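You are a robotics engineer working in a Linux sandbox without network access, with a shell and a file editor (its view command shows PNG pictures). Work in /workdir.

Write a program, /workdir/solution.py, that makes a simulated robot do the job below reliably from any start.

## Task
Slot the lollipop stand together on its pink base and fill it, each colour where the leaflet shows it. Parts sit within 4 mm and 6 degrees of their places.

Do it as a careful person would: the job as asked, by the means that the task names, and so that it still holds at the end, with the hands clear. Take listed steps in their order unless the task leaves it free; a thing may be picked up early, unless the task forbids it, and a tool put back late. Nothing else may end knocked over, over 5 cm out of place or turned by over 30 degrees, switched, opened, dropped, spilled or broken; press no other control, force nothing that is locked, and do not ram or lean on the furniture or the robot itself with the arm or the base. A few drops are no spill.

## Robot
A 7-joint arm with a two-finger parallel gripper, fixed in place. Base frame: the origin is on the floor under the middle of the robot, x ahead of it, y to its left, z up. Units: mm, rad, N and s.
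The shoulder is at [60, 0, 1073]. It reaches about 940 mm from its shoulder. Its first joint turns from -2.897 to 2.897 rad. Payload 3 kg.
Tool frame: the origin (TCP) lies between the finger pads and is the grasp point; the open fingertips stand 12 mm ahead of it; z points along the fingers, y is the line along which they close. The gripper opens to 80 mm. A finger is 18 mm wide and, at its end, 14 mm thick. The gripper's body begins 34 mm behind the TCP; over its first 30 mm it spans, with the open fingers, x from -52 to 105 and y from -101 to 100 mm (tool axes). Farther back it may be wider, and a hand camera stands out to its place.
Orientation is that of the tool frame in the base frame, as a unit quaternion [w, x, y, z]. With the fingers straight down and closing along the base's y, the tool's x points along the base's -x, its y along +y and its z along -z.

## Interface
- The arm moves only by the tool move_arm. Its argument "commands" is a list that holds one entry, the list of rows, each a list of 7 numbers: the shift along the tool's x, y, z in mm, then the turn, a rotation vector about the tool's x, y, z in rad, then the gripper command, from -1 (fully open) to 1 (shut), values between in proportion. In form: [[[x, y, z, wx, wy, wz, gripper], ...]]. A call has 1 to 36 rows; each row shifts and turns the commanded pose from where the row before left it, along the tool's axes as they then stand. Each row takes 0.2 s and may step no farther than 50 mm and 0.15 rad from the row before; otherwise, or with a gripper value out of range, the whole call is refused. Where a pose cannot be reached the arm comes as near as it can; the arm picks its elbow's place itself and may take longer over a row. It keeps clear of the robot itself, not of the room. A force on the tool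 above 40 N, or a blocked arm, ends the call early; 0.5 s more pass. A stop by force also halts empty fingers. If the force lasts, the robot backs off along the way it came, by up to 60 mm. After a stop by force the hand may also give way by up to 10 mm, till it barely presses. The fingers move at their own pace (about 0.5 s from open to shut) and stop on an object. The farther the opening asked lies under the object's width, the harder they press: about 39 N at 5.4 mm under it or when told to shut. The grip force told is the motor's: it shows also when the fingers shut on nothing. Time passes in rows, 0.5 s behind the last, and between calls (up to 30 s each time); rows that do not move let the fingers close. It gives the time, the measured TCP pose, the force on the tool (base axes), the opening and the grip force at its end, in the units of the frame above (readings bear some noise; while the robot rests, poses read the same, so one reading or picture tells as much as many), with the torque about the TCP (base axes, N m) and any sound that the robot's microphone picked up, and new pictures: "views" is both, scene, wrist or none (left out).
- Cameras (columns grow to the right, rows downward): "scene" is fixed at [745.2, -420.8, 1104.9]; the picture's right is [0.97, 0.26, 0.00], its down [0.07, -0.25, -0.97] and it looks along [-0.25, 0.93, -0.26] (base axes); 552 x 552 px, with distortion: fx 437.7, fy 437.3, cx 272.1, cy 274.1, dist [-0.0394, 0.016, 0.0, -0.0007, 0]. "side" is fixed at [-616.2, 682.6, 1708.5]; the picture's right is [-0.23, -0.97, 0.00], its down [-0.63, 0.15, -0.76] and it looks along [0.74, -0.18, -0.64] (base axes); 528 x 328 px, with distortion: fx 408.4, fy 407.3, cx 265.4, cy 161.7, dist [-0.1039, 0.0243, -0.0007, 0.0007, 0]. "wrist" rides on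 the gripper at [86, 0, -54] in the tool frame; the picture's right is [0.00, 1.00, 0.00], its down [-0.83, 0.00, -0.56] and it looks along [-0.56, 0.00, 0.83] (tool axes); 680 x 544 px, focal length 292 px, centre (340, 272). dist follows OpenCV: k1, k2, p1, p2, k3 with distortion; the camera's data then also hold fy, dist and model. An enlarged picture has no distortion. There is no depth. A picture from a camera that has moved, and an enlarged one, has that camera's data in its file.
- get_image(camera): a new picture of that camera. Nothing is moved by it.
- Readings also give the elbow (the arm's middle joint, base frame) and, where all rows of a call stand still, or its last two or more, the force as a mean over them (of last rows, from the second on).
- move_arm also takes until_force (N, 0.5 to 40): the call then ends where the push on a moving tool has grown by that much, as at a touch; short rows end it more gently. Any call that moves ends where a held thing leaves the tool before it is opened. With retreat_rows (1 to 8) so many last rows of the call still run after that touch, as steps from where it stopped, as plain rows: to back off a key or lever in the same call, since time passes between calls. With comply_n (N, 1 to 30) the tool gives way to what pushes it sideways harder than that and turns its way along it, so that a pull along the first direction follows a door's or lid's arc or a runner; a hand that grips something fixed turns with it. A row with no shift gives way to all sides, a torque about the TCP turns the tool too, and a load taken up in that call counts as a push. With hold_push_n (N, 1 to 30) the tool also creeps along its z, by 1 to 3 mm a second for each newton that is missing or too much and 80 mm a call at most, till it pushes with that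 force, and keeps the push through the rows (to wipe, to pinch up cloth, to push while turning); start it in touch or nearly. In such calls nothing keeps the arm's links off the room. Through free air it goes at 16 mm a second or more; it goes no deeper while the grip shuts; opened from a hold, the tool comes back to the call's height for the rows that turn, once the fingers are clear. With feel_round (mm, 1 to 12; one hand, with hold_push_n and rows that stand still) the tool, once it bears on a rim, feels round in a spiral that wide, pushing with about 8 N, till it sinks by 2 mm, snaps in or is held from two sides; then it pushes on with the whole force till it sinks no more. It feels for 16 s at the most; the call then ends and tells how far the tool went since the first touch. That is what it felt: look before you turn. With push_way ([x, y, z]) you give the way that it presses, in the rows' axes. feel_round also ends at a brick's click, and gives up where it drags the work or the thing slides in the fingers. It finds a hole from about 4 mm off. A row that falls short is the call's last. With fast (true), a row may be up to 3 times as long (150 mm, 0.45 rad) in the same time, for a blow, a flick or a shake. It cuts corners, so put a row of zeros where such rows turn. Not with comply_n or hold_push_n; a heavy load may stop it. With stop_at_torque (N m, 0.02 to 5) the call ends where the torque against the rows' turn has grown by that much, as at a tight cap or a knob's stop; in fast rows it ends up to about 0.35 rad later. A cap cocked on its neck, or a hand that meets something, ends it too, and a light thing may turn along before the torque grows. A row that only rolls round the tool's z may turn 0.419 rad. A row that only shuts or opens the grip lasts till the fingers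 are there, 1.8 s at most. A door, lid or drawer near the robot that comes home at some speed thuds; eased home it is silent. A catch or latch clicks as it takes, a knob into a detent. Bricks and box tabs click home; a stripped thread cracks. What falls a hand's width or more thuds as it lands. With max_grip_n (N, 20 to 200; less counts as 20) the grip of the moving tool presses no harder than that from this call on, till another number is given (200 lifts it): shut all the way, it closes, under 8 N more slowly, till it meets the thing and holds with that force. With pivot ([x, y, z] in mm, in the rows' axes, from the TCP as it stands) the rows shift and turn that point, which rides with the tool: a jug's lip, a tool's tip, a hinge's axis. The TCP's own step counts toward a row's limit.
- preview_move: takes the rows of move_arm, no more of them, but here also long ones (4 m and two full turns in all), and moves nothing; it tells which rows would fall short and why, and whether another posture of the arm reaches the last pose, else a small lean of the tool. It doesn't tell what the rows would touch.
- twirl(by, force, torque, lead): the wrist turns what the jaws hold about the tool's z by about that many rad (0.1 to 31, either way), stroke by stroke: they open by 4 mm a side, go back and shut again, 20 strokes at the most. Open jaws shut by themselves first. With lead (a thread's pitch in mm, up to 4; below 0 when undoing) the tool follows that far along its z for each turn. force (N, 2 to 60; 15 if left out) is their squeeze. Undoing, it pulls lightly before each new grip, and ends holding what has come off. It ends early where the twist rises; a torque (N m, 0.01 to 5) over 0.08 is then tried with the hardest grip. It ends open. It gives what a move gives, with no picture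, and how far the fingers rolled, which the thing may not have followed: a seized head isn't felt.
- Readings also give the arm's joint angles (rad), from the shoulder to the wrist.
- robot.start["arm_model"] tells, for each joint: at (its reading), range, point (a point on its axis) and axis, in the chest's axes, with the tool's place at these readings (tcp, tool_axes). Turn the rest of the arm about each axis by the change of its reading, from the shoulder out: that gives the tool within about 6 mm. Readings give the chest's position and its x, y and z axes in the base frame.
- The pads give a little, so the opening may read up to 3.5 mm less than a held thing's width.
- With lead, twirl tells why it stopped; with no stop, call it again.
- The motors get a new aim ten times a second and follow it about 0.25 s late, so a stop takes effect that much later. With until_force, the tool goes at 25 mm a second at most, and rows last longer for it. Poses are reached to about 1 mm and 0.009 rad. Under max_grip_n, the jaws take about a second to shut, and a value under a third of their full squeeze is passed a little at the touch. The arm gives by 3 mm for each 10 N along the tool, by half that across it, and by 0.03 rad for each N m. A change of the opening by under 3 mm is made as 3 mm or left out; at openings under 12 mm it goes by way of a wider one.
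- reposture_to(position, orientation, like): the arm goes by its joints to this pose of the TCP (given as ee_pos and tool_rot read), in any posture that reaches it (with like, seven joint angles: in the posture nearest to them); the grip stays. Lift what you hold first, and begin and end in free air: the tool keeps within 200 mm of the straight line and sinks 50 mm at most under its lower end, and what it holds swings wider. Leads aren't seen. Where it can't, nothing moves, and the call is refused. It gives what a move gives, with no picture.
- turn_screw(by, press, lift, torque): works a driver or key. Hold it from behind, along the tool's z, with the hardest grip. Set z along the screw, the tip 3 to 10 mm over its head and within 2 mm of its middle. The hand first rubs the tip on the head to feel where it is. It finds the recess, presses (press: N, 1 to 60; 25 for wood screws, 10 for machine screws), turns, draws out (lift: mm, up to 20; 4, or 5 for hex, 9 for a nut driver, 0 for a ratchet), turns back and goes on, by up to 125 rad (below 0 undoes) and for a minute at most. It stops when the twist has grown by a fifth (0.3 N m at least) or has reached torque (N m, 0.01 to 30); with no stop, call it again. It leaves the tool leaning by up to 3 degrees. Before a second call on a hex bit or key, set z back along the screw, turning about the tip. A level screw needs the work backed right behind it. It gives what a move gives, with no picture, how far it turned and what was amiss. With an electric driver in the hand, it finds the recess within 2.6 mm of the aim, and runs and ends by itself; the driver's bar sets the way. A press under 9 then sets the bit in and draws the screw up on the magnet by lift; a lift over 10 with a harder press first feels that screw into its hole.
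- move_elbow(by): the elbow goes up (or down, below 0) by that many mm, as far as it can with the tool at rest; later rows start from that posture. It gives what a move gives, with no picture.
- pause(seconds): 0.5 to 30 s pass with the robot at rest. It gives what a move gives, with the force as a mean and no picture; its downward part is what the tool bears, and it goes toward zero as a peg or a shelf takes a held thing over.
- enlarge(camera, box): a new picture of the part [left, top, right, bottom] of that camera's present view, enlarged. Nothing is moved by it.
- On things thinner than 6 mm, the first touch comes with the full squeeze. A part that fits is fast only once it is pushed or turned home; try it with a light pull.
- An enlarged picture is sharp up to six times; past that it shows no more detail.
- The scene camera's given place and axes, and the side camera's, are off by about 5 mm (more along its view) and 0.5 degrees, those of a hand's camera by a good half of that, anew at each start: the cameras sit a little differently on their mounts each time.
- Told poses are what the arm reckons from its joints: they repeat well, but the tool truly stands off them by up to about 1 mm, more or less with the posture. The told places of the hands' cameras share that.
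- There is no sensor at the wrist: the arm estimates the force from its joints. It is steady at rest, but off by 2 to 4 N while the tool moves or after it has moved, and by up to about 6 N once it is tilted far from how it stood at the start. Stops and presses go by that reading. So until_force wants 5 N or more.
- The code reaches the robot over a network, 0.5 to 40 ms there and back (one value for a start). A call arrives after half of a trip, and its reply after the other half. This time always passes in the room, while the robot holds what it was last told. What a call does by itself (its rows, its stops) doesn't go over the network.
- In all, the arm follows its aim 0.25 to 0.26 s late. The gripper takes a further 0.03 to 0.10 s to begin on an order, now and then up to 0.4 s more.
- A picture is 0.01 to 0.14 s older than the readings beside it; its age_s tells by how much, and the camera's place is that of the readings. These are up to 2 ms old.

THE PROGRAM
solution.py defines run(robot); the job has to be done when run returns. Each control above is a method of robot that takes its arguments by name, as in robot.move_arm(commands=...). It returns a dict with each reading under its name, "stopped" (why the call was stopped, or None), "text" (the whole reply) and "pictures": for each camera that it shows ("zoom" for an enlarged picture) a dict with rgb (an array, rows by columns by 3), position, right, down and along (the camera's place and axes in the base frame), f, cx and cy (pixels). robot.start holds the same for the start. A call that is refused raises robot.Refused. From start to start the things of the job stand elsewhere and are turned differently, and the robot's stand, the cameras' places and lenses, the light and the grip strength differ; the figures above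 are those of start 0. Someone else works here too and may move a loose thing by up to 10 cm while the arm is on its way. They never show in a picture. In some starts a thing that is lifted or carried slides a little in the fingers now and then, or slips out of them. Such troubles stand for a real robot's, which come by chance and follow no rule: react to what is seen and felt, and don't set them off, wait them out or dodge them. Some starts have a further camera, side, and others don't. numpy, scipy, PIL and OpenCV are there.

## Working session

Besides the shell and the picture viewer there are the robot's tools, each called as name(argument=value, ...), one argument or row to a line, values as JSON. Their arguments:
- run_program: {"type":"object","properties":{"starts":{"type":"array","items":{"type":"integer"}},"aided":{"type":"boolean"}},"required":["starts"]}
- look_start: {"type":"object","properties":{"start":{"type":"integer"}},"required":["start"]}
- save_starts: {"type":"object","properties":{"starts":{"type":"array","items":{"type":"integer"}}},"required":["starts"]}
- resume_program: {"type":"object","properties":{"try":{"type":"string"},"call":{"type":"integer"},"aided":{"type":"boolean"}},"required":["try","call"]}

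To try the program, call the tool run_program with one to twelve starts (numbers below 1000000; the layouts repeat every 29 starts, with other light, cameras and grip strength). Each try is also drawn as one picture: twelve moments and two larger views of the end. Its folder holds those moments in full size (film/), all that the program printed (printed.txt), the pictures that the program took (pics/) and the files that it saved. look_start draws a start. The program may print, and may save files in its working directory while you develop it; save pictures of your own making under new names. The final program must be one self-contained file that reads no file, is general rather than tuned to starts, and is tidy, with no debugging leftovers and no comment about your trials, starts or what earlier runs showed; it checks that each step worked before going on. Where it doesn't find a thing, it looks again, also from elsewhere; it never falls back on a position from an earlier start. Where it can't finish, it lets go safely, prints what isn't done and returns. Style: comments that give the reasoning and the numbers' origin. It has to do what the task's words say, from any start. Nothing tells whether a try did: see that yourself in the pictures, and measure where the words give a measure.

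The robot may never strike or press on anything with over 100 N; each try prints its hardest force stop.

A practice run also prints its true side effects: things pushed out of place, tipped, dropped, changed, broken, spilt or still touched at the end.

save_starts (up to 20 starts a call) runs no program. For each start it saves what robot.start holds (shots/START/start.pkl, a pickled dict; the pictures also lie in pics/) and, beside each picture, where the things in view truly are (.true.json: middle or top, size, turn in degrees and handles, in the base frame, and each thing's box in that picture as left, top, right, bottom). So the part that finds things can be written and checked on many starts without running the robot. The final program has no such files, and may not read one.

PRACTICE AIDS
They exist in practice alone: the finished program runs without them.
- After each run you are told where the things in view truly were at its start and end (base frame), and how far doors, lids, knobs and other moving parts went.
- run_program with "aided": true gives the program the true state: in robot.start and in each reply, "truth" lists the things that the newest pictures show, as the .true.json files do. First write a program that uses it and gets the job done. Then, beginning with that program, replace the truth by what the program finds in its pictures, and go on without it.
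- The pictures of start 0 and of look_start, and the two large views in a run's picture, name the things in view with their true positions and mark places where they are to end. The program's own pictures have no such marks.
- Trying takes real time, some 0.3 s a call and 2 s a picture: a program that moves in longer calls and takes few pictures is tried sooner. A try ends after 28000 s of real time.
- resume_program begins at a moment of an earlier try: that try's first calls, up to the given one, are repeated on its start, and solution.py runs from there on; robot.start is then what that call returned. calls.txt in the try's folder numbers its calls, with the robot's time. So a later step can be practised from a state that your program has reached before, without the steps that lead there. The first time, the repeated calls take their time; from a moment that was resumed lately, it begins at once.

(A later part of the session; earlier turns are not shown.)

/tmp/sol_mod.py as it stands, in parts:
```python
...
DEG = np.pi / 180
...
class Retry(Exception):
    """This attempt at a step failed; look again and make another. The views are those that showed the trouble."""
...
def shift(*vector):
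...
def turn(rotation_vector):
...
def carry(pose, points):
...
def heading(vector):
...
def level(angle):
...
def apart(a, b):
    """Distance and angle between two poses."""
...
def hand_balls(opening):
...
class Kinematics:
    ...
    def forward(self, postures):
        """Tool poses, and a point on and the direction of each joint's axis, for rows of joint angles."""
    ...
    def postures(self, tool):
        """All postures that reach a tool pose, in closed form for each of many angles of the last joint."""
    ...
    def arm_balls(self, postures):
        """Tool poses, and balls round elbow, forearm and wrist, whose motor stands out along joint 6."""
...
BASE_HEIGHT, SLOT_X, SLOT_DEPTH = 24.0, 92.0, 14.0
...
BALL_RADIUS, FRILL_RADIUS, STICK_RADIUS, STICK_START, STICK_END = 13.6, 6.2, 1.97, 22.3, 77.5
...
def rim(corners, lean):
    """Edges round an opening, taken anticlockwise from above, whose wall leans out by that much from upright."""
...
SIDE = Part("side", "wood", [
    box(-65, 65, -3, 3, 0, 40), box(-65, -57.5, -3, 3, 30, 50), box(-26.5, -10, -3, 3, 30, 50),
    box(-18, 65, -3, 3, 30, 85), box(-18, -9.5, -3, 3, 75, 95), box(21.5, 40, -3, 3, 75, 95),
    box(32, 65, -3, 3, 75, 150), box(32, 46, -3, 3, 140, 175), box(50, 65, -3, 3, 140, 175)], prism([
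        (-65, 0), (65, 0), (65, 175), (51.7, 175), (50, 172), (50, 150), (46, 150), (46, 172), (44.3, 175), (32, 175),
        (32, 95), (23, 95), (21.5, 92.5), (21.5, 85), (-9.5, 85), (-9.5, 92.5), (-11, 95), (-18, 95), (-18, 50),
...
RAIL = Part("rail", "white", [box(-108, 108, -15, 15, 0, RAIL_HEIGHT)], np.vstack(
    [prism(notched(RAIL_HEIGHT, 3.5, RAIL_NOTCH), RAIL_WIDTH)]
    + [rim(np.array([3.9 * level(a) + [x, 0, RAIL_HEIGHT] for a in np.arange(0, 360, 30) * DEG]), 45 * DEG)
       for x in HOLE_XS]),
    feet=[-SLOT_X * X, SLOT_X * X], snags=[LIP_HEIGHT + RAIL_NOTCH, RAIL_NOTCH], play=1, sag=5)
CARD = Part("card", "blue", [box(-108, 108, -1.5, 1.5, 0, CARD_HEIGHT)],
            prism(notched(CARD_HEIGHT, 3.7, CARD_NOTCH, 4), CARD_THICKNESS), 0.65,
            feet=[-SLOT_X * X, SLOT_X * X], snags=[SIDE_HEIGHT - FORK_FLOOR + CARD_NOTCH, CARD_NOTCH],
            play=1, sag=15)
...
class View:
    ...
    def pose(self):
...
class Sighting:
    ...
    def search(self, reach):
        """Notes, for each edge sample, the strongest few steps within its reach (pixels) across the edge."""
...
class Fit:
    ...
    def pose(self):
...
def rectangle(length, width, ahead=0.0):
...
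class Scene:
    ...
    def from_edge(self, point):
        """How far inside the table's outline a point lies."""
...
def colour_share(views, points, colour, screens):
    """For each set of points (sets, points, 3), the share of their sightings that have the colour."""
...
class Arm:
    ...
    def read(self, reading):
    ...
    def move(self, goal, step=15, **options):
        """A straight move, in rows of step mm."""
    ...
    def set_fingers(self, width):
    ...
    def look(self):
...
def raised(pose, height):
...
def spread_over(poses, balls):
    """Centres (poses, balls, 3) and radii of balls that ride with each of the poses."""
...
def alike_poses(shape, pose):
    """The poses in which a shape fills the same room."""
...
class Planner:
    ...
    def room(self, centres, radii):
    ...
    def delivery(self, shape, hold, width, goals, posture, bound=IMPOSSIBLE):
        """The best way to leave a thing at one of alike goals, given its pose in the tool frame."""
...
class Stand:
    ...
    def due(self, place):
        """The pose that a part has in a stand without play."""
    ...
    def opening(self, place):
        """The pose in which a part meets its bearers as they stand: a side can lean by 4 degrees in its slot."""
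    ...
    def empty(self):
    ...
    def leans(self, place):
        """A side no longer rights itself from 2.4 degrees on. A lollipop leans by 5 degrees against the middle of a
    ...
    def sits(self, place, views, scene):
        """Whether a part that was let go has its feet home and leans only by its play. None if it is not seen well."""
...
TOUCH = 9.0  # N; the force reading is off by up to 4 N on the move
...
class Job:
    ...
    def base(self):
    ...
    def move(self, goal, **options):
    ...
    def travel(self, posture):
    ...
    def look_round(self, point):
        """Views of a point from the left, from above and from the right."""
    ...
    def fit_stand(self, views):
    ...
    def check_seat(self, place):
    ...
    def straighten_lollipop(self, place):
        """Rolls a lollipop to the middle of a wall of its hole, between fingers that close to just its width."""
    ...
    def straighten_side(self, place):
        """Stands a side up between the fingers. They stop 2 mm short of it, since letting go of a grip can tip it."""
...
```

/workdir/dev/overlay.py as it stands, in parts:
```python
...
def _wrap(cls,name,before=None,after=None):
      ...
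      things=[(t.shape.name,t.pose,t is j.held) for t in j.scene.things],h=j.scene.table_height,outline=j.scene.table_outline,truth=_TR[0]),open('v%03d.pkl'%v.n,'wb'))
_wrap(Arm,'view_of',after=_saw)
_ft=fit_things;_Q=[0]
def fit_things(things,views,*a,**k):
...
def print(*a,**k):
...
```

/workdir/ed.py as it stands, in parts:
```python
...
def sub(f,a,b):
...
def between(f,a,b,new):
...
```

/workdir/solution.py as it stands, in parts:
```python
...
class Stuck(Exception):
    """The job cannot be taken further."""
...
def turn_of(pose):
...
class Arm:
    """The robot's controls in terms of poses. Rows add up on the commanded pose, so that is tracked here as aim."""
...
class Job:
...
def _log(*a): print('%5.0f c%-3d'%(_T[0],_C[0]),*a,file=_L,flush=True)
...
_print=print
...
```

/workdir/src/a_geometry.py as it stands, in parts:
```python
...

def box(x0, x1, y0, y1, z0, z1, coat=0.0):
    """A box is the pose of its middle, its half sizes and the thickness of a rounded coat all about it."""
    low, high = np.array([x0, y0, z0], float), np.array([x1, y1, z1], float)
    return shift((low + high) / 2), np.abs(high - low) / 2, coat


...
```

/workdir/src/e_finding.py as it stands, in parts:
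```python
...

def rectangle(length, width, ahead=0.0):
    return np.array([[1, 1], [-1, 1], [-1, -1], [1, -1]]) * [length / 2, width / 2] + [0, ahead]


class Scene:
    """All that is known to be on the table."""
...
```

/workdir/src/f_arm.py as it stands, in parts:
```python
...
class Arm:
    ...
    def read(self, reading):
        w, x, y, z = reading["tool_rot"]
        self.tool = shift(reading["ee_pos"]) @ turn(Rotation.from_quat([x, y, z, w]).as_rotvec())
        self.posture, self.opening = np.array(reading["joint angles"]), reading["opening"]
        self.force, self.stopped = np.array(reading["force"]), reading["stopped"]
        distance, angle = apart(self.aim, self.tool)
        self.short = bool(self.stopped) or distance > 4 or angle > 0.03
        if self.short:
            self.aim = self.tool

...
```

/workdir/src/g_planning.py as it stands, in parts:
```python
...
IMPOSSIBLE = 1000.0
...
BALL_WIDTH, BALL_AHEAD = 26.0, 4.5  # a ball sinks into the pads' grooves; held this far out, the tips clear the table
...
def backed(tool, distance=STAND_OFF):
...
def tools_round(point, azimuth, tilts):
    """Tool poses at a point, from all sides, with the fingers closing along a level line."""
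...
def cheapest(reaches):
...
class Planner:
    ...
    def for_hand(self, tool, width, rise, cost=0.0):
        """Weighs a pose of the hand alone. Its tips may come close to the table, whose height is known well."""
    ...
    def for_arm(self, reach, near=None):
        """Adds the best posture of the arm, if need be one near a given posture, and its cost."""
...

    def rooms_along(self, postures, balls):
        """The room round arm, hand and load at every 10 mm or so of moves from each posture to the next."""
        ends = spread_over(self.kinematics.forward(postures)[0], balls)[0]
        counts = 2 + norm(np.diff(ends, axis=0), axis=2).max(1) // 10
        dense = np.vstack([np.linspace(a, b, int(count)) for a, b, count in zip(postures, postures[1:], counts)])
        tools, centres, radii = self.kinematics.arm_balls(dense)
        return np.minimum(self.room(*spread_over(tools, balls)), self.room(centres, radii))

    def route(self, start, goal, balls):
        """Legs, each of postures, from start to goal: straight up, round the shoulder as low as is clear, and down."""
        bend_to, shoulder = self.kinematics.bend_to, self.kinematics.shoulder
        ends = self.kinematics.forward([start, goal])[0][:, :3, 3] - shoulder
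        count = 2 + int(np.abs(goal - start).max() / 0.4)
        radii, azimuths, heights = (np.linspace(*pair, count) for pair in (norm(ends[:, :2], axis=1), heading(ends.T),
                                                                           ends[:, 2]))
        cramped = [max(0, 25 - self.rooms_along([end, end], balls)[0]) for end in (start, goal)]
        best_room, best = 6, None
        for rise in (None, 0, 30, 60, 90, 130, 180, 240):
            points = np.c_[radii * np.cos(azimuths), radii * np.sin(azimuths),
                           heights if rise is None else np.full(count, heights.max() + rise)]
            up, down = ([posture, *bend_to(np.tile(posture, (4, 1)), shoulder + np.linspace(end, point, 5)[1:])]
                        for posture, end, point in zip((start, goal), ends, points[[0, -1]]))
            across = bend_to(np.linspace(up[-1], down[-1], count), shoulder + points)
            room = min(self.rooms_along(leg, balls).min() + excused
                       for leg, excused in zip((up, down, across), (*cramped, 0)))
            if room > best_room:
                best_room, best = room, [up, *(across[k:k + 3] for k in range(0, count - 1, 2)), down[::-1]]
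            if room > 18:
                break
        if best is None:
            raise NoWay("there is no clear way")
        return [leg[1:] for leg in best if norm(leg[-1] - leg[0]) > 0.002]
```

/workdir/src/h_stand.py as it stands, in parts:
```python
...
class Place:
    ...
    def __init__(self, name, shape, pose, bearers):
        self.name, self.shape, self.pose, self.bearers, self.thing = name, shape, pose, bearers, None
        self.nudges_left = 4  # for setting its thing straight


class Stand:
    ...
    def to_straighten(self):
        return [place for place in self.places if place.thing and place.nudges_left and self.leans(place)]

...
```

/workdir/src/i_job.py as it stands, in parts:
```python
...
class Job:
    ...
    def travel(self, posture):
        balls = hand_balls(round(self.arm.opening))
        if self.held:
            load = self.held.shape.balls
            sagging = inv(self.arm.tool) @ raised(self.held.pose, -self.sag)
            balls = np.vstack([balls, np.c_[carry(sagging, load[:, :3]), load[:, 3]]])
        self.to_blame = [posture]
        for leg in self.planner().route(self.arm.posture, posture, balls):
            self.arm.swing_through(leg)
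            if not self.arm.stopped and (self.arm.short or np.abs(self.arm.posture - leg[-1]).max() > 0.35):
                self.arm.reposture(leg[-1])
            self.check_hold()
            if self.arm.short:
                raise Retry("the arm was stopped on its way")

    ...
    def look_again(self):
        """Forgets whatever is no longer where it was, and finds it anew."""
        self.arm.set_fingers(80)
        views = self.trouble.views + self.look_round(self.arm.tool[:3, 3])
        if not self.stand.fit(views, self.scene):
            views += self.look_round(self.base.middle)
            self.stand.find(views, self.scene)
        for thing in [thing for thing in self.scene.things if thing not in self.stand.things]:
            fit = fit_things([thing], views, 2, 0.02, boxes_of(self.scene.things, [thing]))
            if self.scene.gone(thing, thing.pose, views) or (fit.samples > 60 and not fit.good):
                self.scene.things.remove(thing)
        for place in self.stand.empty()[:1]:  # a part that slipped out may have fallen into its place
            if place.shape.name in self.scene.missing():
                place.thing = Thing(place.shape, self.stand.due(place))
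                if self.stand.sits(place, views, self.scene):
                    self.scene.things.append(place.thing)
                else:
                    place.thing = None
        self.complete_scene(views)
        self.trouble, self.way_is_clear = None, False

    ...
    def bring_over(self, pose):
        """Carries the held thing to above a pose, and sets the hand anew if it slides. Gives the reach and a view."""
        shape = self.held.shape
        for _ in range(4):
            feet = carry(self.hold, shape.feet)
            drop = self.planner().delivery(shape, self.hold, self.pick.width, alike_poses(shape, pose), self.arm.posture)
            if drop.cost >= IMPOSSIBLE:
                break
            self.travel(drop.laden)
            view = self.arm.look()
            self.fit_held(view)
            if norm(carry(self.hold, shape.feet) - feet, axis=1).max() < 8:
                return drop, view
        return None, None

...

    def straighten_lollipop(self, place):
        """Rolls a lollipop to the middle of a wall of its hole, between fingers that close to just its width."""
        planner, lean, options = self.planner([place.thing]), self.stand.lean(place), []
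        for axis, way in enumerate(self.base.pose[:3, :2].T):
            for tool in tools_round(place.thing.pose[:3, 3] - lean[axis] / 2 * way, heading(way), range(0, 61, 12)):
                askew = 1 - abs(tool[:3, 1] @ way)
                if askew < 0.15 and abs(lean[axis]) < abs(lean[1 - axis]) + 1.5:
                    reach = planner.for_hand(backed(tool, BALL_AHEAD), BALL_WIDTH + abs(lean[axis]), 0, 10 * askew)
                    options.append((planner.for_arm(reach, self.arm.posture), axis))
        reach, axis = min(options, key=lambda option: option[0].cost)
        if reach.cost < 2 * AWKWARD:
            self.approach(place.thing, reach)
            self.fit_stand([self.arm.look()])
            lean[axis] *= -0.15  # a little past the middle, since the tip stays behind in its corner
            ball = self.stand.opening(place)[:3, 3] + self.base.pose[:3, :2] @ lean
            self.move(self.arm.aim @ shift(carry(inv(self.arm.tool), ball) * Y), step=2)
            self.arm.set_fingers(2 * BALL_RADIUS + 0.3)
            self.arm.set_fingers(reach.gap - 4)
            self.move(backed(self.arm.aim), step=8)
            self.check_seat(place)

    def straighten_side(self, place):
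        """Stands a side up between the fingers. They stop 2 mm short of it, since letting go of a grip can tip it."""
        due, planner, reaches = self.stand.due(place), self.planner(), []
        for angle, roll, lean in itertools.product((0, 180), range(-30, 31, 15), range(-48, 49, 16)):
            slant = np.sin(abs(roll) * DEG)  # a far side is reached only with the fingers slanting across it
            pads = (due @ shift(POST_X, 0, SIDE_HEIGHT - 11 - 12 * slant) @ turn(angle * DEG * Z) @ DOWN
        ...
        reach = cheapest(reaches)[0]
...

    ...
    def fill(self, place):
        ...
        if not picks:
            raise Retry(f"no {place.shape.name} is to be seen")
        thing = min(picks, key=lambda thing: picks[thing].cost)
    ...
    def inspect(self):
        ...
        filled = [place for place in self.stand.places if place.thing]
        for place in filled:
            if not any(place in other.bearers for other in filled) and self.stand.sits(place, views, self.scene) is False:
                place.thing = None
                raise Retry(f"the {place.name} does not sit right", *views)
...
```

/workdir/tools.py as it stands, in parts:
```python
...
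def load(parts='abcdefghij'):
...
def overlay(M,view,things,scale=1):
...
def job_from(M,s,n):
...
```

```bash
cd /workdir && cp -r src /tmp/src_034 && cat > e_tmp.py <<'EOF'
from ed import *
between('g', '    def route(self, start, goal, balls):', '            up, down = (', '''    def route(self, start, goal, balls, laden):
        """Legs, each of postures, from start to goal: straight up, round the shoulder as low as is clear, and down."""
        bend_to, shoulder = self.kinematics.bend_to, self.kinematics.shoulder
        ends = self.kinematics.forward([start, goal])[0][:, :3, 3] - shoulder
        count = 2 + int(max(np.abs(goal - start).max() / 0.4, laden * norm(ends[1] - ends[0]) / 60))
        radii, azimuths, even = (np.linspace(*pair, count)
                                 for pair in (norm(ends[:, :2], axis=1), heading(ends.T), ends[:, 2]))
        low, climb = even.min(), np.ptp(even)
        profiles = [even] + [np.full(count, low + climb + rise) for rise in (0, 30, 60, 90, 130, 180, 240)]
        if laden and climb > 60:  # a load is kept low for as long as may be, so that it would not fall far
            profiles[:0] = [low + np.interp((even - low) / climb, (late, late + 0.2), (rise, climb))
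                            for late in (0.65, 0.5, 0.35, 0.2) for rise in (10, 30, 50)]
        cramped = [max(0, 25 - self.rooms_along([end, end], balls)[0]) for end in (start, goal)]
        best_room, best = 6, None
        for heights in profiles:
            points = np.c_[radii * np.cos(azimuths), radii * np.sin(azimuths), heights]
''')
sub('i', 'route(self.arm.posture, posture, balls)', 'route(self.arm.posture, posture, balls, bool(self.held))')
between('i', '    def straighten_lollipop(self, place):', '    def straighten_side(', '''    def straighten_lollipop(self, place):
        """Rolls a lollipop along its row to the middle of its hole, between fingers that close to just its width."""
        planner, along, lean = self.planner([place.thing]), self.base.pose[:3, 0], self.stand.lean(place)
        tools = tools_round(place.thing.pose[:3, 3] - lean[0] / 2 * along, heading(along), range(0, 61, 12))
        reach = cheapest(planner.for_arm(planner.for_hand(backed(tool, BALL_AHEAD), BALL_WIDTH + abs(lean[0]), 0,
                                                          10 - 10 * abs(tool[:3, 1] @ along)), self.arm.posture)
                         for tool in tools if abs(tool[:3, 1] @ along) > 0.85)[0]
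        if reach.cost >= IMPOSSIBLE:
            return
        self.arm.set_fingers(reach.gap)
        self.travel(reach.empty)
        self.fit_stand([self.arm.look()])
        self.move(reach.tool, step=5, until_force=TOUCH)
        lean[0] *= -0.15  # a little past the middle, since the tip stays behind in its corner
        ball = self.stand.opening(place)[:3, 3] + self.base.pose[:3, :2] @ lean
        self.move(self.arm.aim @ shift(carry(inv(self.arm.tool), ball) * Y), step=2)
        self.arm.set_fingers(2 * BALL_RADIUS + 0.3)
        self.arm.set_fingers(reach.gap - 4)
        self.move(backed(reach.tool), step=8)
        self.check_seat(place)

''')
sub('h', '''        return [place for place in self.places if place.thing and place.nudges_left and self.leans(place)]''',
'''        """Sides at once, but lollipops, which keep rolling, only when all else is done."""
        return [place for place in self.places if place.thing and place.nudges_left and self.leans(place)
                and (place.shape is SIDE or not self.empty())]''')
sub('h', '''        self.nudges_left = 4  # for setting its thing straight
''', '''        self.searches_left, self.nudges_left = 3, 4  # for finding its thing, and for setting it straight
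''')
sub('i', '''            raise Retry(f"no {place.shape.name} is to be seen")''', '''            place.searches_left -= 1
            raise (Retry if place.searches_left else Stuck)(f"no {place.shape.name} is to be seen")''')
sub('i', '''                if self.stand.sits(place, views, self.scene):
''', '''                if (self.stand.sits(place, views, self.scene)
                        and self.stand.sits(place, self.look_round(self.base.middle), self.scene)):
''')
EOF
python3 e_tmp.py && rm e_tmp.py && cat ed.py && sed -n '/def route/,$p' src/g_planning.py
```

```text
import os;os.chdir('/workdir')
def sub(f,a,b):
    f=f if '/' in f else next('src/'+x for x in os.listdir('src') if x.startswith(f+'_'))
    s=open(f).read();assert s.count(a)==1,(f,s.count(a),a);open(f,'w').write(s.replace(a,b,1))
def between(f,a,b,new):
    f=f if '/' in f else next('src/'+x for x in os.listdir('src') if x.startswith(f+'_'))
    s=open(f).read();i=s.index(a);k=s.index(b,i) if b else len(s);open(f,'w').write(s[:i]+new+s[k:])
    def route(self, start, goal, balls, laden):
        """Legs, each of postures, from start to goal: straight up, round the shoulder as low as is clear, and down."""
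        bend_to, shoulder = self.kinematics.bend_to, self.kinematics.shoulder
        ends = self.kinematics.forward([start, goal])[0][:, :3, 3] - shoulder
        count = 2 + int(max(np.abs(goal - start).max() / 0.4, laden * norm(ends[1] - ends[0]) / 60))
        radii, azimuths, even = (np.linspace(*pair, count)
                                 for pair in (norm(ends[:, :2], axis=1), heading(ends.T), ends[:, 2]))
        low, climb = even.min(), np.ptp(even)
        profiles = [even] + [np.full(count, low + climb + rise) for rise in (0, 30, 60, 90, 130, 180, 240)]
        if laden and climb > 60:  # a load is kept low for as long as may be, so that it would not fall far
            profiles[:0] = [low + np.interp((even - low) / climb, (late, late + 0.2), (rise, climb))
                            for late in (0.65, 0.5, 0.35, 0.2) for rise in (10, 30, 50)]
        cramped = [max(0, 25 - self.rooms_along([end, end], balls)[0]) for end in (start, goal)]
        best_room, best = 6, None
        for heights in profiles:
            points = np.c_[radii * np.cos(azimuths), radii * np.sin(azimuths), heights]
            up, down = ([posture, *bend_to(np.tile(posture, (4, 1)), shoulder + np.linspace(end, point, 5)[1:])]
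                        for posture, end, point in zip((start, goal), ends, points[[0, -1]]))
            across = bend_to(np.linspace(up[-1], down[-1], count), shoulder + points)
            room = min(self.rooms_along(leg, balls).min() + excused
                       for leg, excused in zip((up, down, across), (*cramped, 0)))
            if room > best_room:
                best_room, best = room, [up, *(across[k:k + 3] for k in range(0, count - 1, 2)), down[::-1]]
            if room > 18:
                break
        if best is None:
            raise NoWay("there is no clear way")
        return [leg[1:] for leg in best if norm(leg[-1] - leg[0]) > 0.002]
```

```bash
cd /workdir && cat > dev/t_route.py <<'EOF'
import sys,os,re,time;sys.path.insert(0,'/workdir')
from tools import *
np.set_printoptions(precision=0,suppress=True,linewidth=200)
M=load();from sol_mod import *
for s in sys.argv[1:]:
    log=open(f'/workdir/runs/{s}/log.txt').read()
    for n in re.findall(r'held .* v (\d+) .*\n.* SEAT',log):
        j,v,D=job_from(M,s,int(n));p=j.stand.empty()[0]
        if p.shape is not j.held.shape: continue
        w={SIDE:33,RAIL:30,CARD:3}.get(p.shape,26)
        drop=j.planner().delivery(p.shape,j.hold,w,alike_poses(p.shape,j.stand.due(p)),j.arm.posture)
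        if drop.cost>=1000: continue
        balls=np.vstack([hand_balls(w),np.c_[carry(inv(j.arm.tool)@raised(j.held.pose,-p.shape.sag),p.shape.balls[:,:3]),p.shape.balls[:,3]]])
        t=time.time()
        try: legs=j.planner().route(j.arm.posture,drop.laden,balls,True)
        except NoWay: print('noway');continue
        T=j.arm.kinematics.forward([j.arm.posture]+[l[-1] for l in legs])[0]
        print(s[4:],p.shape.name[:4],'%.1fs'%(time.time()-t),T[:,2,3]-740,np.array([j.scene.from_edge(t[:3,3]) for t in T]).min().round())
EOF
OMP_NUM_THREADS=1 python3 dev/t_route.py 034_start77 034_start116 034_start80
```

```text
start77 side 0.1s [214. 308. 309. 309. 308. 218.] 275.0
start77 side 0.2s [214. 397. 398. 398. 398. 398. 218.] 266.0
start77 rail 0.5s [ 60. 234. 235. 235. 235. 235. 145.] 92.0
start77 rail 0.3s [ 58.  88. 175. 219. 219.] 111.0
start77 card 0.4s [130. 289. 290. 290. 290.] 240.0
start77 gree 0.4s [ 68. 252. 253. 253. 253. 253. 223.] 34.0
start77 gree 0.6s [ 69. 354. 355. 355. 355. 225.] 227.0
start77 gree 0.6s [ 68. 354. 354. 354. 354. 224.] 228.0
start77 red  0.2s [ 69. 119. 119. 156. 223. 223.] 47.0
start77 yell 0.5s [ 70. 353. 354. 354. 354. 354. 224.] 139.0
start77 red  0.7s [ 69. 307. 309. 308. 308. 308. 309. 179.] 62.0
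start77 yell 0.9s [ 69. 359. 360. 360. 360. 360. 360. 360. 180.] 74.0
start116 side 0.2s [225. 314. 315. 315. 315. 315. 218.] 279.0
start116 side 0.0s [232. 230. 227. 226.] 256.0
start116 rail 0.5s [ 60. 173. 174. 174. 174. 144.] 77.0
start116 rail 0.5s [ 59. 249. 250. 250. 250. 220.] 123.0
start116 card 0.2s [137. 187. 187. 288. 288.] 225.0
start116 yell 0.1s [ 68.  98.  98.  98.  98. 192. 224.] 153.0
start116 red  0.6s [ 77. 252. 253. 253. 253. 253. 223.] 94.0
start116 gree 0.3s [ 66. 115. 116. 222. 223.] 186.0
start116 gree 0.6s [ 68. 207. 208. 208. 208. 208. 178.] 80.0
start116 yell 0.5s [ 67. 208. 209. 209. 209. 179.] 296.0
start116 red  0.5s [ 66. 207. 207. 207. 207. 207. 177.] 306.0
start80 side 0.1s [215. 309. 309. 309. 309. 219.] 291.0
start80 side 0.2s [224. 404. 404. 404. 404. 404. 218.] 298.0
start80 rail 0.5s [ 60. 234. 235. 235. 235. 235. 235. 145.] 80.0
start80 rail 0.5s [ 59. 174. 175. 175. 175. 145.] 120.0
start80 rail 0.1s [ 60.  89.  90. 220. 221.] 50.0
start80 card 0.3s [128. 178. 178. 289. 289. 289.] 248.0
start80 yell 0.5s [ 70. 284. 285. 285. 285. 285. 225.] 72.0
start80 red  0.5s [ 67. 354. 354. 355. 355. 354. 354. 224.] 174.0
start80 gree 0.4s [ 77. 282. 284. 284. 284. 284. 224.] 62.0
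start80 gree 0.4s [ 68. 208. 208. 208. 208. 208. 208. 208. 178.] 205.0
start80 yell 0.5s [ 68. 268. 269. 269. 269. 269. 179.] 129.0
start80 red  0.6s [ 68. 360. 361. 361. 361. 361. 361. 181.] 127.0
```

```bash
cd /workdir && cat > e_tmp.py <<'EOF'
from ed import *
between('g', '    def rooms_along(self', '        cramped = [', '''    def rooms_in(self, postures, balls):
        """The room round arm, hand and load in each of the postures."""
        tools, centres, radii = self.kinematics.arm_balls(postures)
        return np.minimum(self.room(*spread_over(tools, balls)), self.room(centres, radii))

    def rooms_along(self, postures, balls):
        """The same at every 10 mm or so of moves from each posture to the next."""
        ends = spread_over(self.kinematics.forward(postures)[0], balls)[0]
        counts = 2 + norm(np.diff(ends, axis=0), axis=2).max(1) // 10
        moves = [np.linspace(a, b, int(count)) for a, b, count in zip(postures, postures[1:], counts)]
        return self.rooms_in(np.vstack(moves), balls)

    def skyline(self, postures, points, balls):
        """The least heights at which to pass over a row of points in about these postures, rising only once."""
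        levels = np.arange(points[:, 2].min(), points[:, 2].max() + 200, 20)
        trials = self.kinematics.bend_to(np.repeat(postures, len(levels), 0),
                                         np.array([[x, y, z] for x, y, _ in points for z in levels]))
        blocked = self.rooms_in(trials, balls).reshape(len(points), -1) < 22
        needs = np.r_[points[0, 2], np.where(blocked, levels + 20, levels[0]).max(1), points[-1, 2]]
        return np.minimum(np.maximum.accumulate(needs)[2:], np.maximum.accumulate(needs[::-1])[:1:-1])

    def route(self, start, goal, balls, laden):
        """Legs, each of postures, from start to goal: straight up, round the shoulder as low as is clear, and down."""
        bend_to, shoulder = self.kinematics.bend_to, self.kinematics.shoulder
        ends = self.kinematics.forward([start, goal])[0][:, :3, 3]
        count = 2 + int(max(np.abs(goal - start).max() / 0.4, laden * norm(ends[1] - ends[0]) / 40))
        radii, azimuths, even = (np.linspace(*pair, count) for pair in (
            norm((ends - shoulder)[:, :2], axis=1), heading((ends - shoulder).T), ends[:, 2]))
        track = shoulder[:2] + np.c_[radii * np.cos(azimuths), radii * np.sin(azimuths)]
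        profiles = [even] + [np.full(count, even.max() + rise) for rise in (0, 30, 60, 90, 130, 180, 240)]
        if laden:  # a load is high only where it has to be, so that it would not fall far
            lowest = self.skyline(np.linspace(start, goal, count), np.c_[track, even], balls)
            profiles[:0] = [lowest, lowest + 20, lowest + 40]
''')
sub('g', '''            points = np.c_[radii * np.cos(azimuths), radii * np.sin(azimuths), heights]
            up, down = ([posture, *bend_to(np.tile(posture, (4, 1)), shoulder + np.linspace(end, point, 5)[1:])]''',
'''            points = np.c_[track, heights]
            up, down = ([posture, *bend_to(np.tile(posture, (4, 1)), np.linspace(end, point, 5)[1:])]''')
sub('g', 'count), shoulder + points)', 'count), points)')
EOF
python3 e_tmp.py && rm e_tmp.py && OMP_NUM_THREADS=1 python3 dev/t_route.py 034_start77 034_start116 034_start80
```

```text
start77 side 0.1s [214. 293. 294. 293. 234. 218.] 275.0
start77 side 0.1s [214. 234. 393. 393. 313. 234. 234. 218.] 266.0
start77 rail 0.1s [ 60.  99. 239. 239. 220. 200. 145.] 92.0
start77 rail 0.1s [ 58.  78. 178. 178. 218. 238. 238. 219.] 111.0
start77 card 0.1s [130. 150. 309. 309. 290. 290. 290.] 240.0
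start77 gree 0.1s [ 68. 128. 187. 228. 268. 223.] 34.0
start77 gree 0.1s [ 69. 229. 309. 309. 329. 349. 349. 225.] 227.0
start77 gree 0.1s [ 68. 268. 288. 288. 348. 348. 348. 224.] 228.0
start77 red  0.1s [ 69.  69. 109. 209. 229. 349. 223.] 47.0
start77 yell 0.1s [ 70.  90. 110. 130. 349. 350. 350. 224.] 139.0
start77 red  0.1s [ 69.  89. 109. 169. 308. 288. 288. 229. 179.] 62.0
start77 yell 0.1s [ 69.  69.  90.  90. 329. 349. 329. 289. 180.] 74.0
start116 side 0.0s [225. 298. 298. 298. 218. 218.] 279.0
start116 side 0.0s [232. 226. 226. 226. 226.] 256.0
start116 rail 0.1s [ 60. 160. 160. 180. 180. 144.] 77.0
start116 rail 0.1s [ 59.  99. 179. 239. 239. 239. 220.] 123.0
start116 card 0.1s [137. 137. 177. 297. 297. 288.] 225.0
start116 yell 0.1s [ 68.  88.  88.  88. 108. 108. 168. 268. 268. 224.] 153.0
start116 red  0.1s [ 77.  77.  97. 137. 177. 277. 277. 223.] 94.0
start116 gree 0.1s [ 66. 165. 226. 266. 223.] 186.0
start116 gree 0.1s [ 68.  88.  88. 108. 108. 108. 128. 208. 178.] 80.0
start116 yell 0.1s [ 67. 107. 127. 207. 207. 179.] 296.0
start116 red  0.1s [ 66. 125. 146. 166. 206. 206. 177.] 307.0
start80 side 0.0s [215. 295. 295. 295. 295. 219.] 291.0
start80 side 0.1s [224. 378. 378. 218. 218. 218.] 298.0
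start80 rail 0.1s [ 60. 139. 139. 239. 239. 160. 145.] 80.0
start80 rail 0.1s [ 59.  99.  99. 179. 179. 159. 159. 145.] 120.0
start80 rail 0.1s [ 60. 100. 160. 240. 240. 221.] 50.0
start80 card 0.1s [128. 148. 188. 308. 308. 308. 289.] 248.0
start80 yell 0.1s [ 70.  90. 110. 130. 130. 290. 290. 225.] 72.0
start80 red  0.1s [ 67.  87.  88.  88. 327. 347. 347. 347. 224.] 175.0
start80 gree 0.1s [ 77. 137. 157. 277. 337. 337. 224.] 62.0
start80 gree 0.1s [ 68.  68.  88. 188. 188. 228. 228. 178.] 205.0
start80 yell 0.1s [ 68.  88. 128. 128. 228. 268. 248. 179.] 129.0
start80 red  0.1s [ 68.  68. 148. 248. 308. 348. 348. 288. 181.] 127.0
```

```bash
cd /workdir && ./mk.sh final && awk 'length>120{print FILENAME": "FNR": "$0}' src/*.py; cat mk.sh; grep -n "force" dev/overlay.py | cut -c1-60
```

```text
src/c_shapes.py: 131:     + [rim(np.array([[3.4, -65.5, 0], [3.4, 65.5, 0], [-3.4, 65.5, 0], [-3.4, -65.5, 0]]) + [x, 0, BASE_HEIGHT - 0.8], 0)
src/e_finding.py: 106:         """Fits a thing. Far views tell little of its height, so it is taken to lie on the table if that fits as well."""
src/e_finding.py: 179:                     share = colour_share(views, centres[:, None] + shape.inside, colour, screens) * likely - rises / 1500
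src/f_arm.py: 46:         if np.any(np.greater(apart(self.aim, self.tool), (1.5, 0.014))):  # more than the arm's own error: left by a stop
src/f_arm.py: 79:         """Enlarged views of the points, from where the given view was taken, in tiles that are enlarged about threefold."""
src/g_planning.py: 208:         """Cost and pose of unlike ways for the thing to lie on the table in easy reach, the roomy and near ones first."""
src/g_planning.py: 210:         spots = [shift(self.kinematics.shoulder * [1, 1, 0] + radius * level(azimuth * DEG)) @ turn(yaw * DEG * Z) @ flat
src/i_job.py: 176:         """Measures the thing's pose in the hand, if it is seen. Along the pads it can slide and pivot, but not across."""
src/i_job.py: 198:                 filled = colour_share(views, np.array([carry(pose, shape.inside) for pose in guesses]), shape.colour, [])
src/i_job.py: 262:             drop = self.planner().delivery(shape, self.hold, self.pick.width, alike_poses(shape, pose), self.arm.posture)
src/i_job.py: 458:             if not any(place in other.bearers for other in filled) and self.stand.sits(place, views, self.scene) is False:
#!/bin/sh
cd /workdir; cat src/*.py > solution.py; [ "$1" = final ] || cat dev/overlay.py >> solution.py; python3 -m py_compile solution.py
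25:            ex={a:b for a,b in r.items() if a not in('sto
26:            if r.get('stopped') or ex: _log('   !',n,(r.g
52:_wrap(Job,'release',lambda s,*a:_log('RELEASE',s.arm.forc
58:_wrap(Job,'hover',after=lambda s,g,p,h:_log('  hover',h,*
59:_wrap(Job,'lower',after=lambda s,r,p,*a:_log('  lower',*(
```

```bash
cd /workdir && cat > e_tmp.py <<'EOF'
from ed import *
sub('c', '''    + [rim(np.array([[3.4, -65.5, 0], [3.4, 65.5, 0], [-3.4, 65.5, 0], [-3.4, -65.5, 0]]) + [x, 0, BASE_HEIGHT - 0.8], 0)
''', '''    + [rim(np.insert(rectangle(6.8, 131) + [x, 0], 2, BASE_HEIGHT - 0.8, axis=1), 0)
''')
sub('e', '''def rectangle(length, width, ahead=0.0):
    return np.array([[1, 1], [-1, 1], [-1, -1], [1, -1]]) * [length / 2, width / 2] + [0, ahead]


''', '')
sub('a', '''def box(x0''', '''def rectangle(length, width, ahead=0.0):
    return np.array([[1, 1], [-1, 1], [-1, -1], [1, -1]]) * [length / 2, width / 2] + [0, ahead]


def box(x0''')
sub('e', 'Fits a thing. Far views tell little of its height, so it is taken to lie on the table if that fits as well.', 'Fits a thing. Far views tell little of height, so it is taken to lie on the table if that fits as well.')
sub('e', '''                    share = colour_share(views, centres[:, None] + shape.inside, colour, screens) * likely - rises / 1500
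''', '''                    share = colour_share(views, centres[:, None] + shape.inside, colour, screens) * likely
                    share -= rises / 1500  # of heights that fit alike, the lowest is the likeliest
''')
sub('f', '''        if np.any(np.greater(apart(self.aim, self.tool), (1.5, 0.014))):  # more than the arm's own error: left by a stop
''', '''        if np.any(np.greater(apart(self.aim, self.tool), (1.5, 0.014))):  # over the arm's own error: left by a stop
''')
sub('f', 'Enlarged views of the points, from where the given view was taken, in tiles that are enlarged about threefold.', 'Views of the points from where the given view was taken, in tiles that are enlarged about threefold.')
sub('g', 'Cost and pose of unlike ways for the thing to lie on the table in easy reach, the roomy and near ones first.', 'Cost and pose of unlike ways for the thing to lie on the table in easy reach, roomy and near ones first.')
sub('g', '''        spots = [shift(self.kinematics.shoulder * [1, 1, 0] + radius * level(azimuth * DEG)) @ turn(yaw * DEG * Z) @ flat
''', '''        foot = self.kinematics.shoulder * [1, 1, 0]
        spots = [shift(foot + radius * level(azimuth * DEG)) @ turn(yaw * DEG * Z) @ flat
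''')
sub('i', "Measures the thing's pose in the hand, if it is seen. Along the pads it can slide and pivot, but not across.", "Measures the thing's pose in the hand, if it is seen. It can slide and pivot along the pads, not across.")
sub('i', '''                filled = colour_share(views, np.array([carry(pose, shape.inside) for pose in guesses]), shape.colour, [])
''', '''                insides = np.array([carry(pose, shape.inside) for pose in guesses])
                filled = colour_share(views, insides, shape.colour, [])
''')
sub('i', '''        shape = self.held.shape
        for _ in range(4):''', '''        shape, goals = self.held.shape, alike_poses(self.held.shape, pose)
        for _ in range(4):''')
sub('i', 'self.pick.width, alike_poses(shape, pose), self.arm.posture)', 'self.pick.width, goals, self.arm.posture)')
sub('i', '''        for place in filled:
            if not any(place in other.bearers for other in filled) and self.stand.sits(place, views, self.scene) is False:
''', '''        for place in [place for place in filled if not any(place in other.bearers for other in filled)]:
            if self.stand.sits(place, views, self.scene) is False:
''')
sub('f', '''        self.force, self.stopped = np.array(reading["force"]), reading["stopped"]
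''', '''        self.stopped = reading["stopped"]
''')
sub('dev/overlay.py', "_wrap(Arm,'view_of',after=_saw)", "_wrap(Arm,'view_of',after=_saw)\n_wrap(Arm,'read',lambda s,r:setattr(s,'force',np.array(r['force'])))")
EOF
python3 e_tmp.py && rm e_tmp.py && ./mk.sh && python3 dev/lint.py
```

```text
unused {'rim'}
unknown attr set()
long [] lines 1967
```

```bash
cd /workdir && grep -h -B7 "has slid in" runs/03*/log.txt | grep -E "held|!" | cut -c1-170; python3 - <<'EOF'
import re,glob,numpy as np
for f in sorted(glob.glob('/workdir/runs/0[23][0-9]_start*/log.txt')):
    if int(f.split('/')[-2][:3])<26: continue
    L=open(f).read().split('\n')
    for i,l in enumerate(L):
        m=re.search(r'held (side|card|rail) .*slid \[([^\]]*)\] \[([^\]]*)\]',l)
        if m and (np.linalg.norm(np.array(m.group(2).split(),float))>5 or np.linalg.norm(np.array(m.group(3).split(),float))>4): print(f.split('/')[-2],l[:125])
EOF
```

```text
  409 c235     held card v 64 sup 1.00 first 0.04/49 slid [ 4.1  0.1 26.9] [ 0.2 14.1  0.3] err [ 1.  -0.1  0.8] 14 op 2.4
  417 c237    ! move_arm stopped in row 19: TOUCH {} [1.3, 1.1, 1.1] 2.4
  240 c134     held side v 41 sup 0.97 first 0.20/48 slid [-0.5  0.1 17. ] [-0.1  0.2  0.2] err [-0.8 -0.4 -1. ] 0 op 32.4
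  249 c136    ! move_arm stopped in row 21: TOUCH {} [0.1, 0.2, -1.3] 32.4
  269 c172     held rail v 51 sup 1.00 first 0.14/48 slid [ 2.1 -0.2 20.8] [ 0.3 10.4 -0. ] err [-0.6  1.6 -0.4] 10 op 29.0
  276 c174    ! move_arm stopped in row 12: TOUCH {} [-1.3, 1.1, 0.0] 29.0
  264 c142     held side v 38 sup 0.97 first 0.13/48 slid [ 0.1  0.1 20. ] [ 0.6 -0.3 -0.2] err [-0.6  0.2  0.2] 1 op 32.5
  273 c144    ! move_arm stopped in row 20: TOUCH {} [-0.8, 1.3, -0.5] 32.5
   74 c34      held side v 13 sup 0.93 first 0.14/48 slid [-0.1 -0.5 18.4] [0. 0. 0.] err [-0.  -0.2 -0.5] 0 op 32.7
   83 c36     ! move_arm stopped in row 20: TOUCH {} [-0.6, 0.9, -1.2] 32.7
  181 c97      held side v 26 sup 0.94 first 0.27/48 slid [-5.7  0.2 24.9] [ 0.1 -0.1 -0.1] err [-0.2 -0.6 -0.8] 0 op 32.5
  190 c99     ! move_arm stopped in row 22: TOUCH {} [1.5, 1.2, -1.1] 32.7
027_start22   384 c235     held card v 60 sup 0.81 first 0.58/38 slid [-13.1   2.3  39.9] [-0.6 58.7 -1.6] err [ 18.6 -25.3 -61. ] 0 op 2
032_start38   409 c235     held card v 64 sup 1.00 first 0.04/49 slid [ 4.1  0.1 26.9] [ 0.2 14.1  0.3] err [ 1.  -0.1  0.8] 14 op 2.4
034_start44   240 c134     held side v 41 sup 0.97 first 0.20/48 slid [-0.5  0.1 17. ] [-0.1  0.2  0.2] err [-0.8 -0.4 -1. ] 0 op 32.4
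034_start56   269 c172     held rail v 51 sup 1.00 first 0.14/48 slid [ 2.1 -0.2 20.8] [ 0.3 10.4 -0. ] err [-0.6  1.6 -0.4] 10 op 29.0
034_start69   264 c142     held side v 38 sup 0.97 first 0.13/48 slid [ 0.1  0.1 20. ] [ 0.6 -0.3 -0.2] err [-0.6  0.2  0.2] 1 op 32.5
034_start86    74 c34      held side v 13 sup 0.93 first 0.14/48 slid [-0.1 -0.5 18.4] [0. 0. 0.] err [-0.  -0.2 -0.5] 0 op 32.7
034_start86   181 c97      held side v 26 sup 0.94 first 0.27/48 slid [-5.7  0.2 24.9] [ 0.1 -0.1 -0.1] err [-0.2 -0.6 -0.8] 0 op 32.5
```

```bash
cd /workdir && cat > dev/drop.py <<'EOF'

# ==== deliberate drops of rails ====
_R=np.random.default_rng();_D=[None,0]
_tk=Job.take
def _take(s,t,p):
    _D[0]=None;_tk(s,t,p)
    if t.shape is RAIL: _D[0]=int(_R.integers(1,28)) if _D[1]%4!=3 else None;_D[1]+=1
Job.take=_take
_pt=Arm.pass_through
def _pass(s,poses,**k):
    j=_J[0]
    if _D[0] is None or not j.held or k: return _pt(s,poses,**k)
    if len(poses)<=_D[0]: _D[0]-=len(poses);return _pt(s,poses,**k)
    n=_D[0];_D[0]=None;poses=list(poses[:n+2])
    steps=[inv(a)@b for a,b in zip([s.aim,*poses],[*poses,poses[-1]])]
    rows=[[*st[:3,3].tolist(),*turn_of(st).tolist(),1.0 if i<n else 0.15] for i,st in enumerate(steps)]
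    r=s.robot.move_arm(commands=[rows]);s.aim=poses[-1];s.read(r);s.robot.pause(seconds=1.5);s.set_fingers(0)
    r=s.robot.get_image(camera='scene');tr=r['truth']+s.robot.get_image(camera='wrist')['truth']
    _log('DROPPED from',s.tool[:3,3],sorted({(t['centre'][2],t['tilt']) for t in tr if 'rail' in t['name']}))
Arm.pass_through=_pass
_fl=Job.fill
def _fill(s,p):
    if p.shape is CARD: raise Stuck('enough')
    p.searches_left=1
    _fl(s,p)
Job.fill=_fill
Job.clear_the_way=lambda s:setattr(s,'way_is_clear',True)
def print(*a,**k):
    if 'file' not in k: _Q[0]=0;_log('PRINT',*a)
    else: _print(*a,**k)
EOF
./mk.sh && cat dev/drop.py >> solution.py
```

```text
(no output)
```

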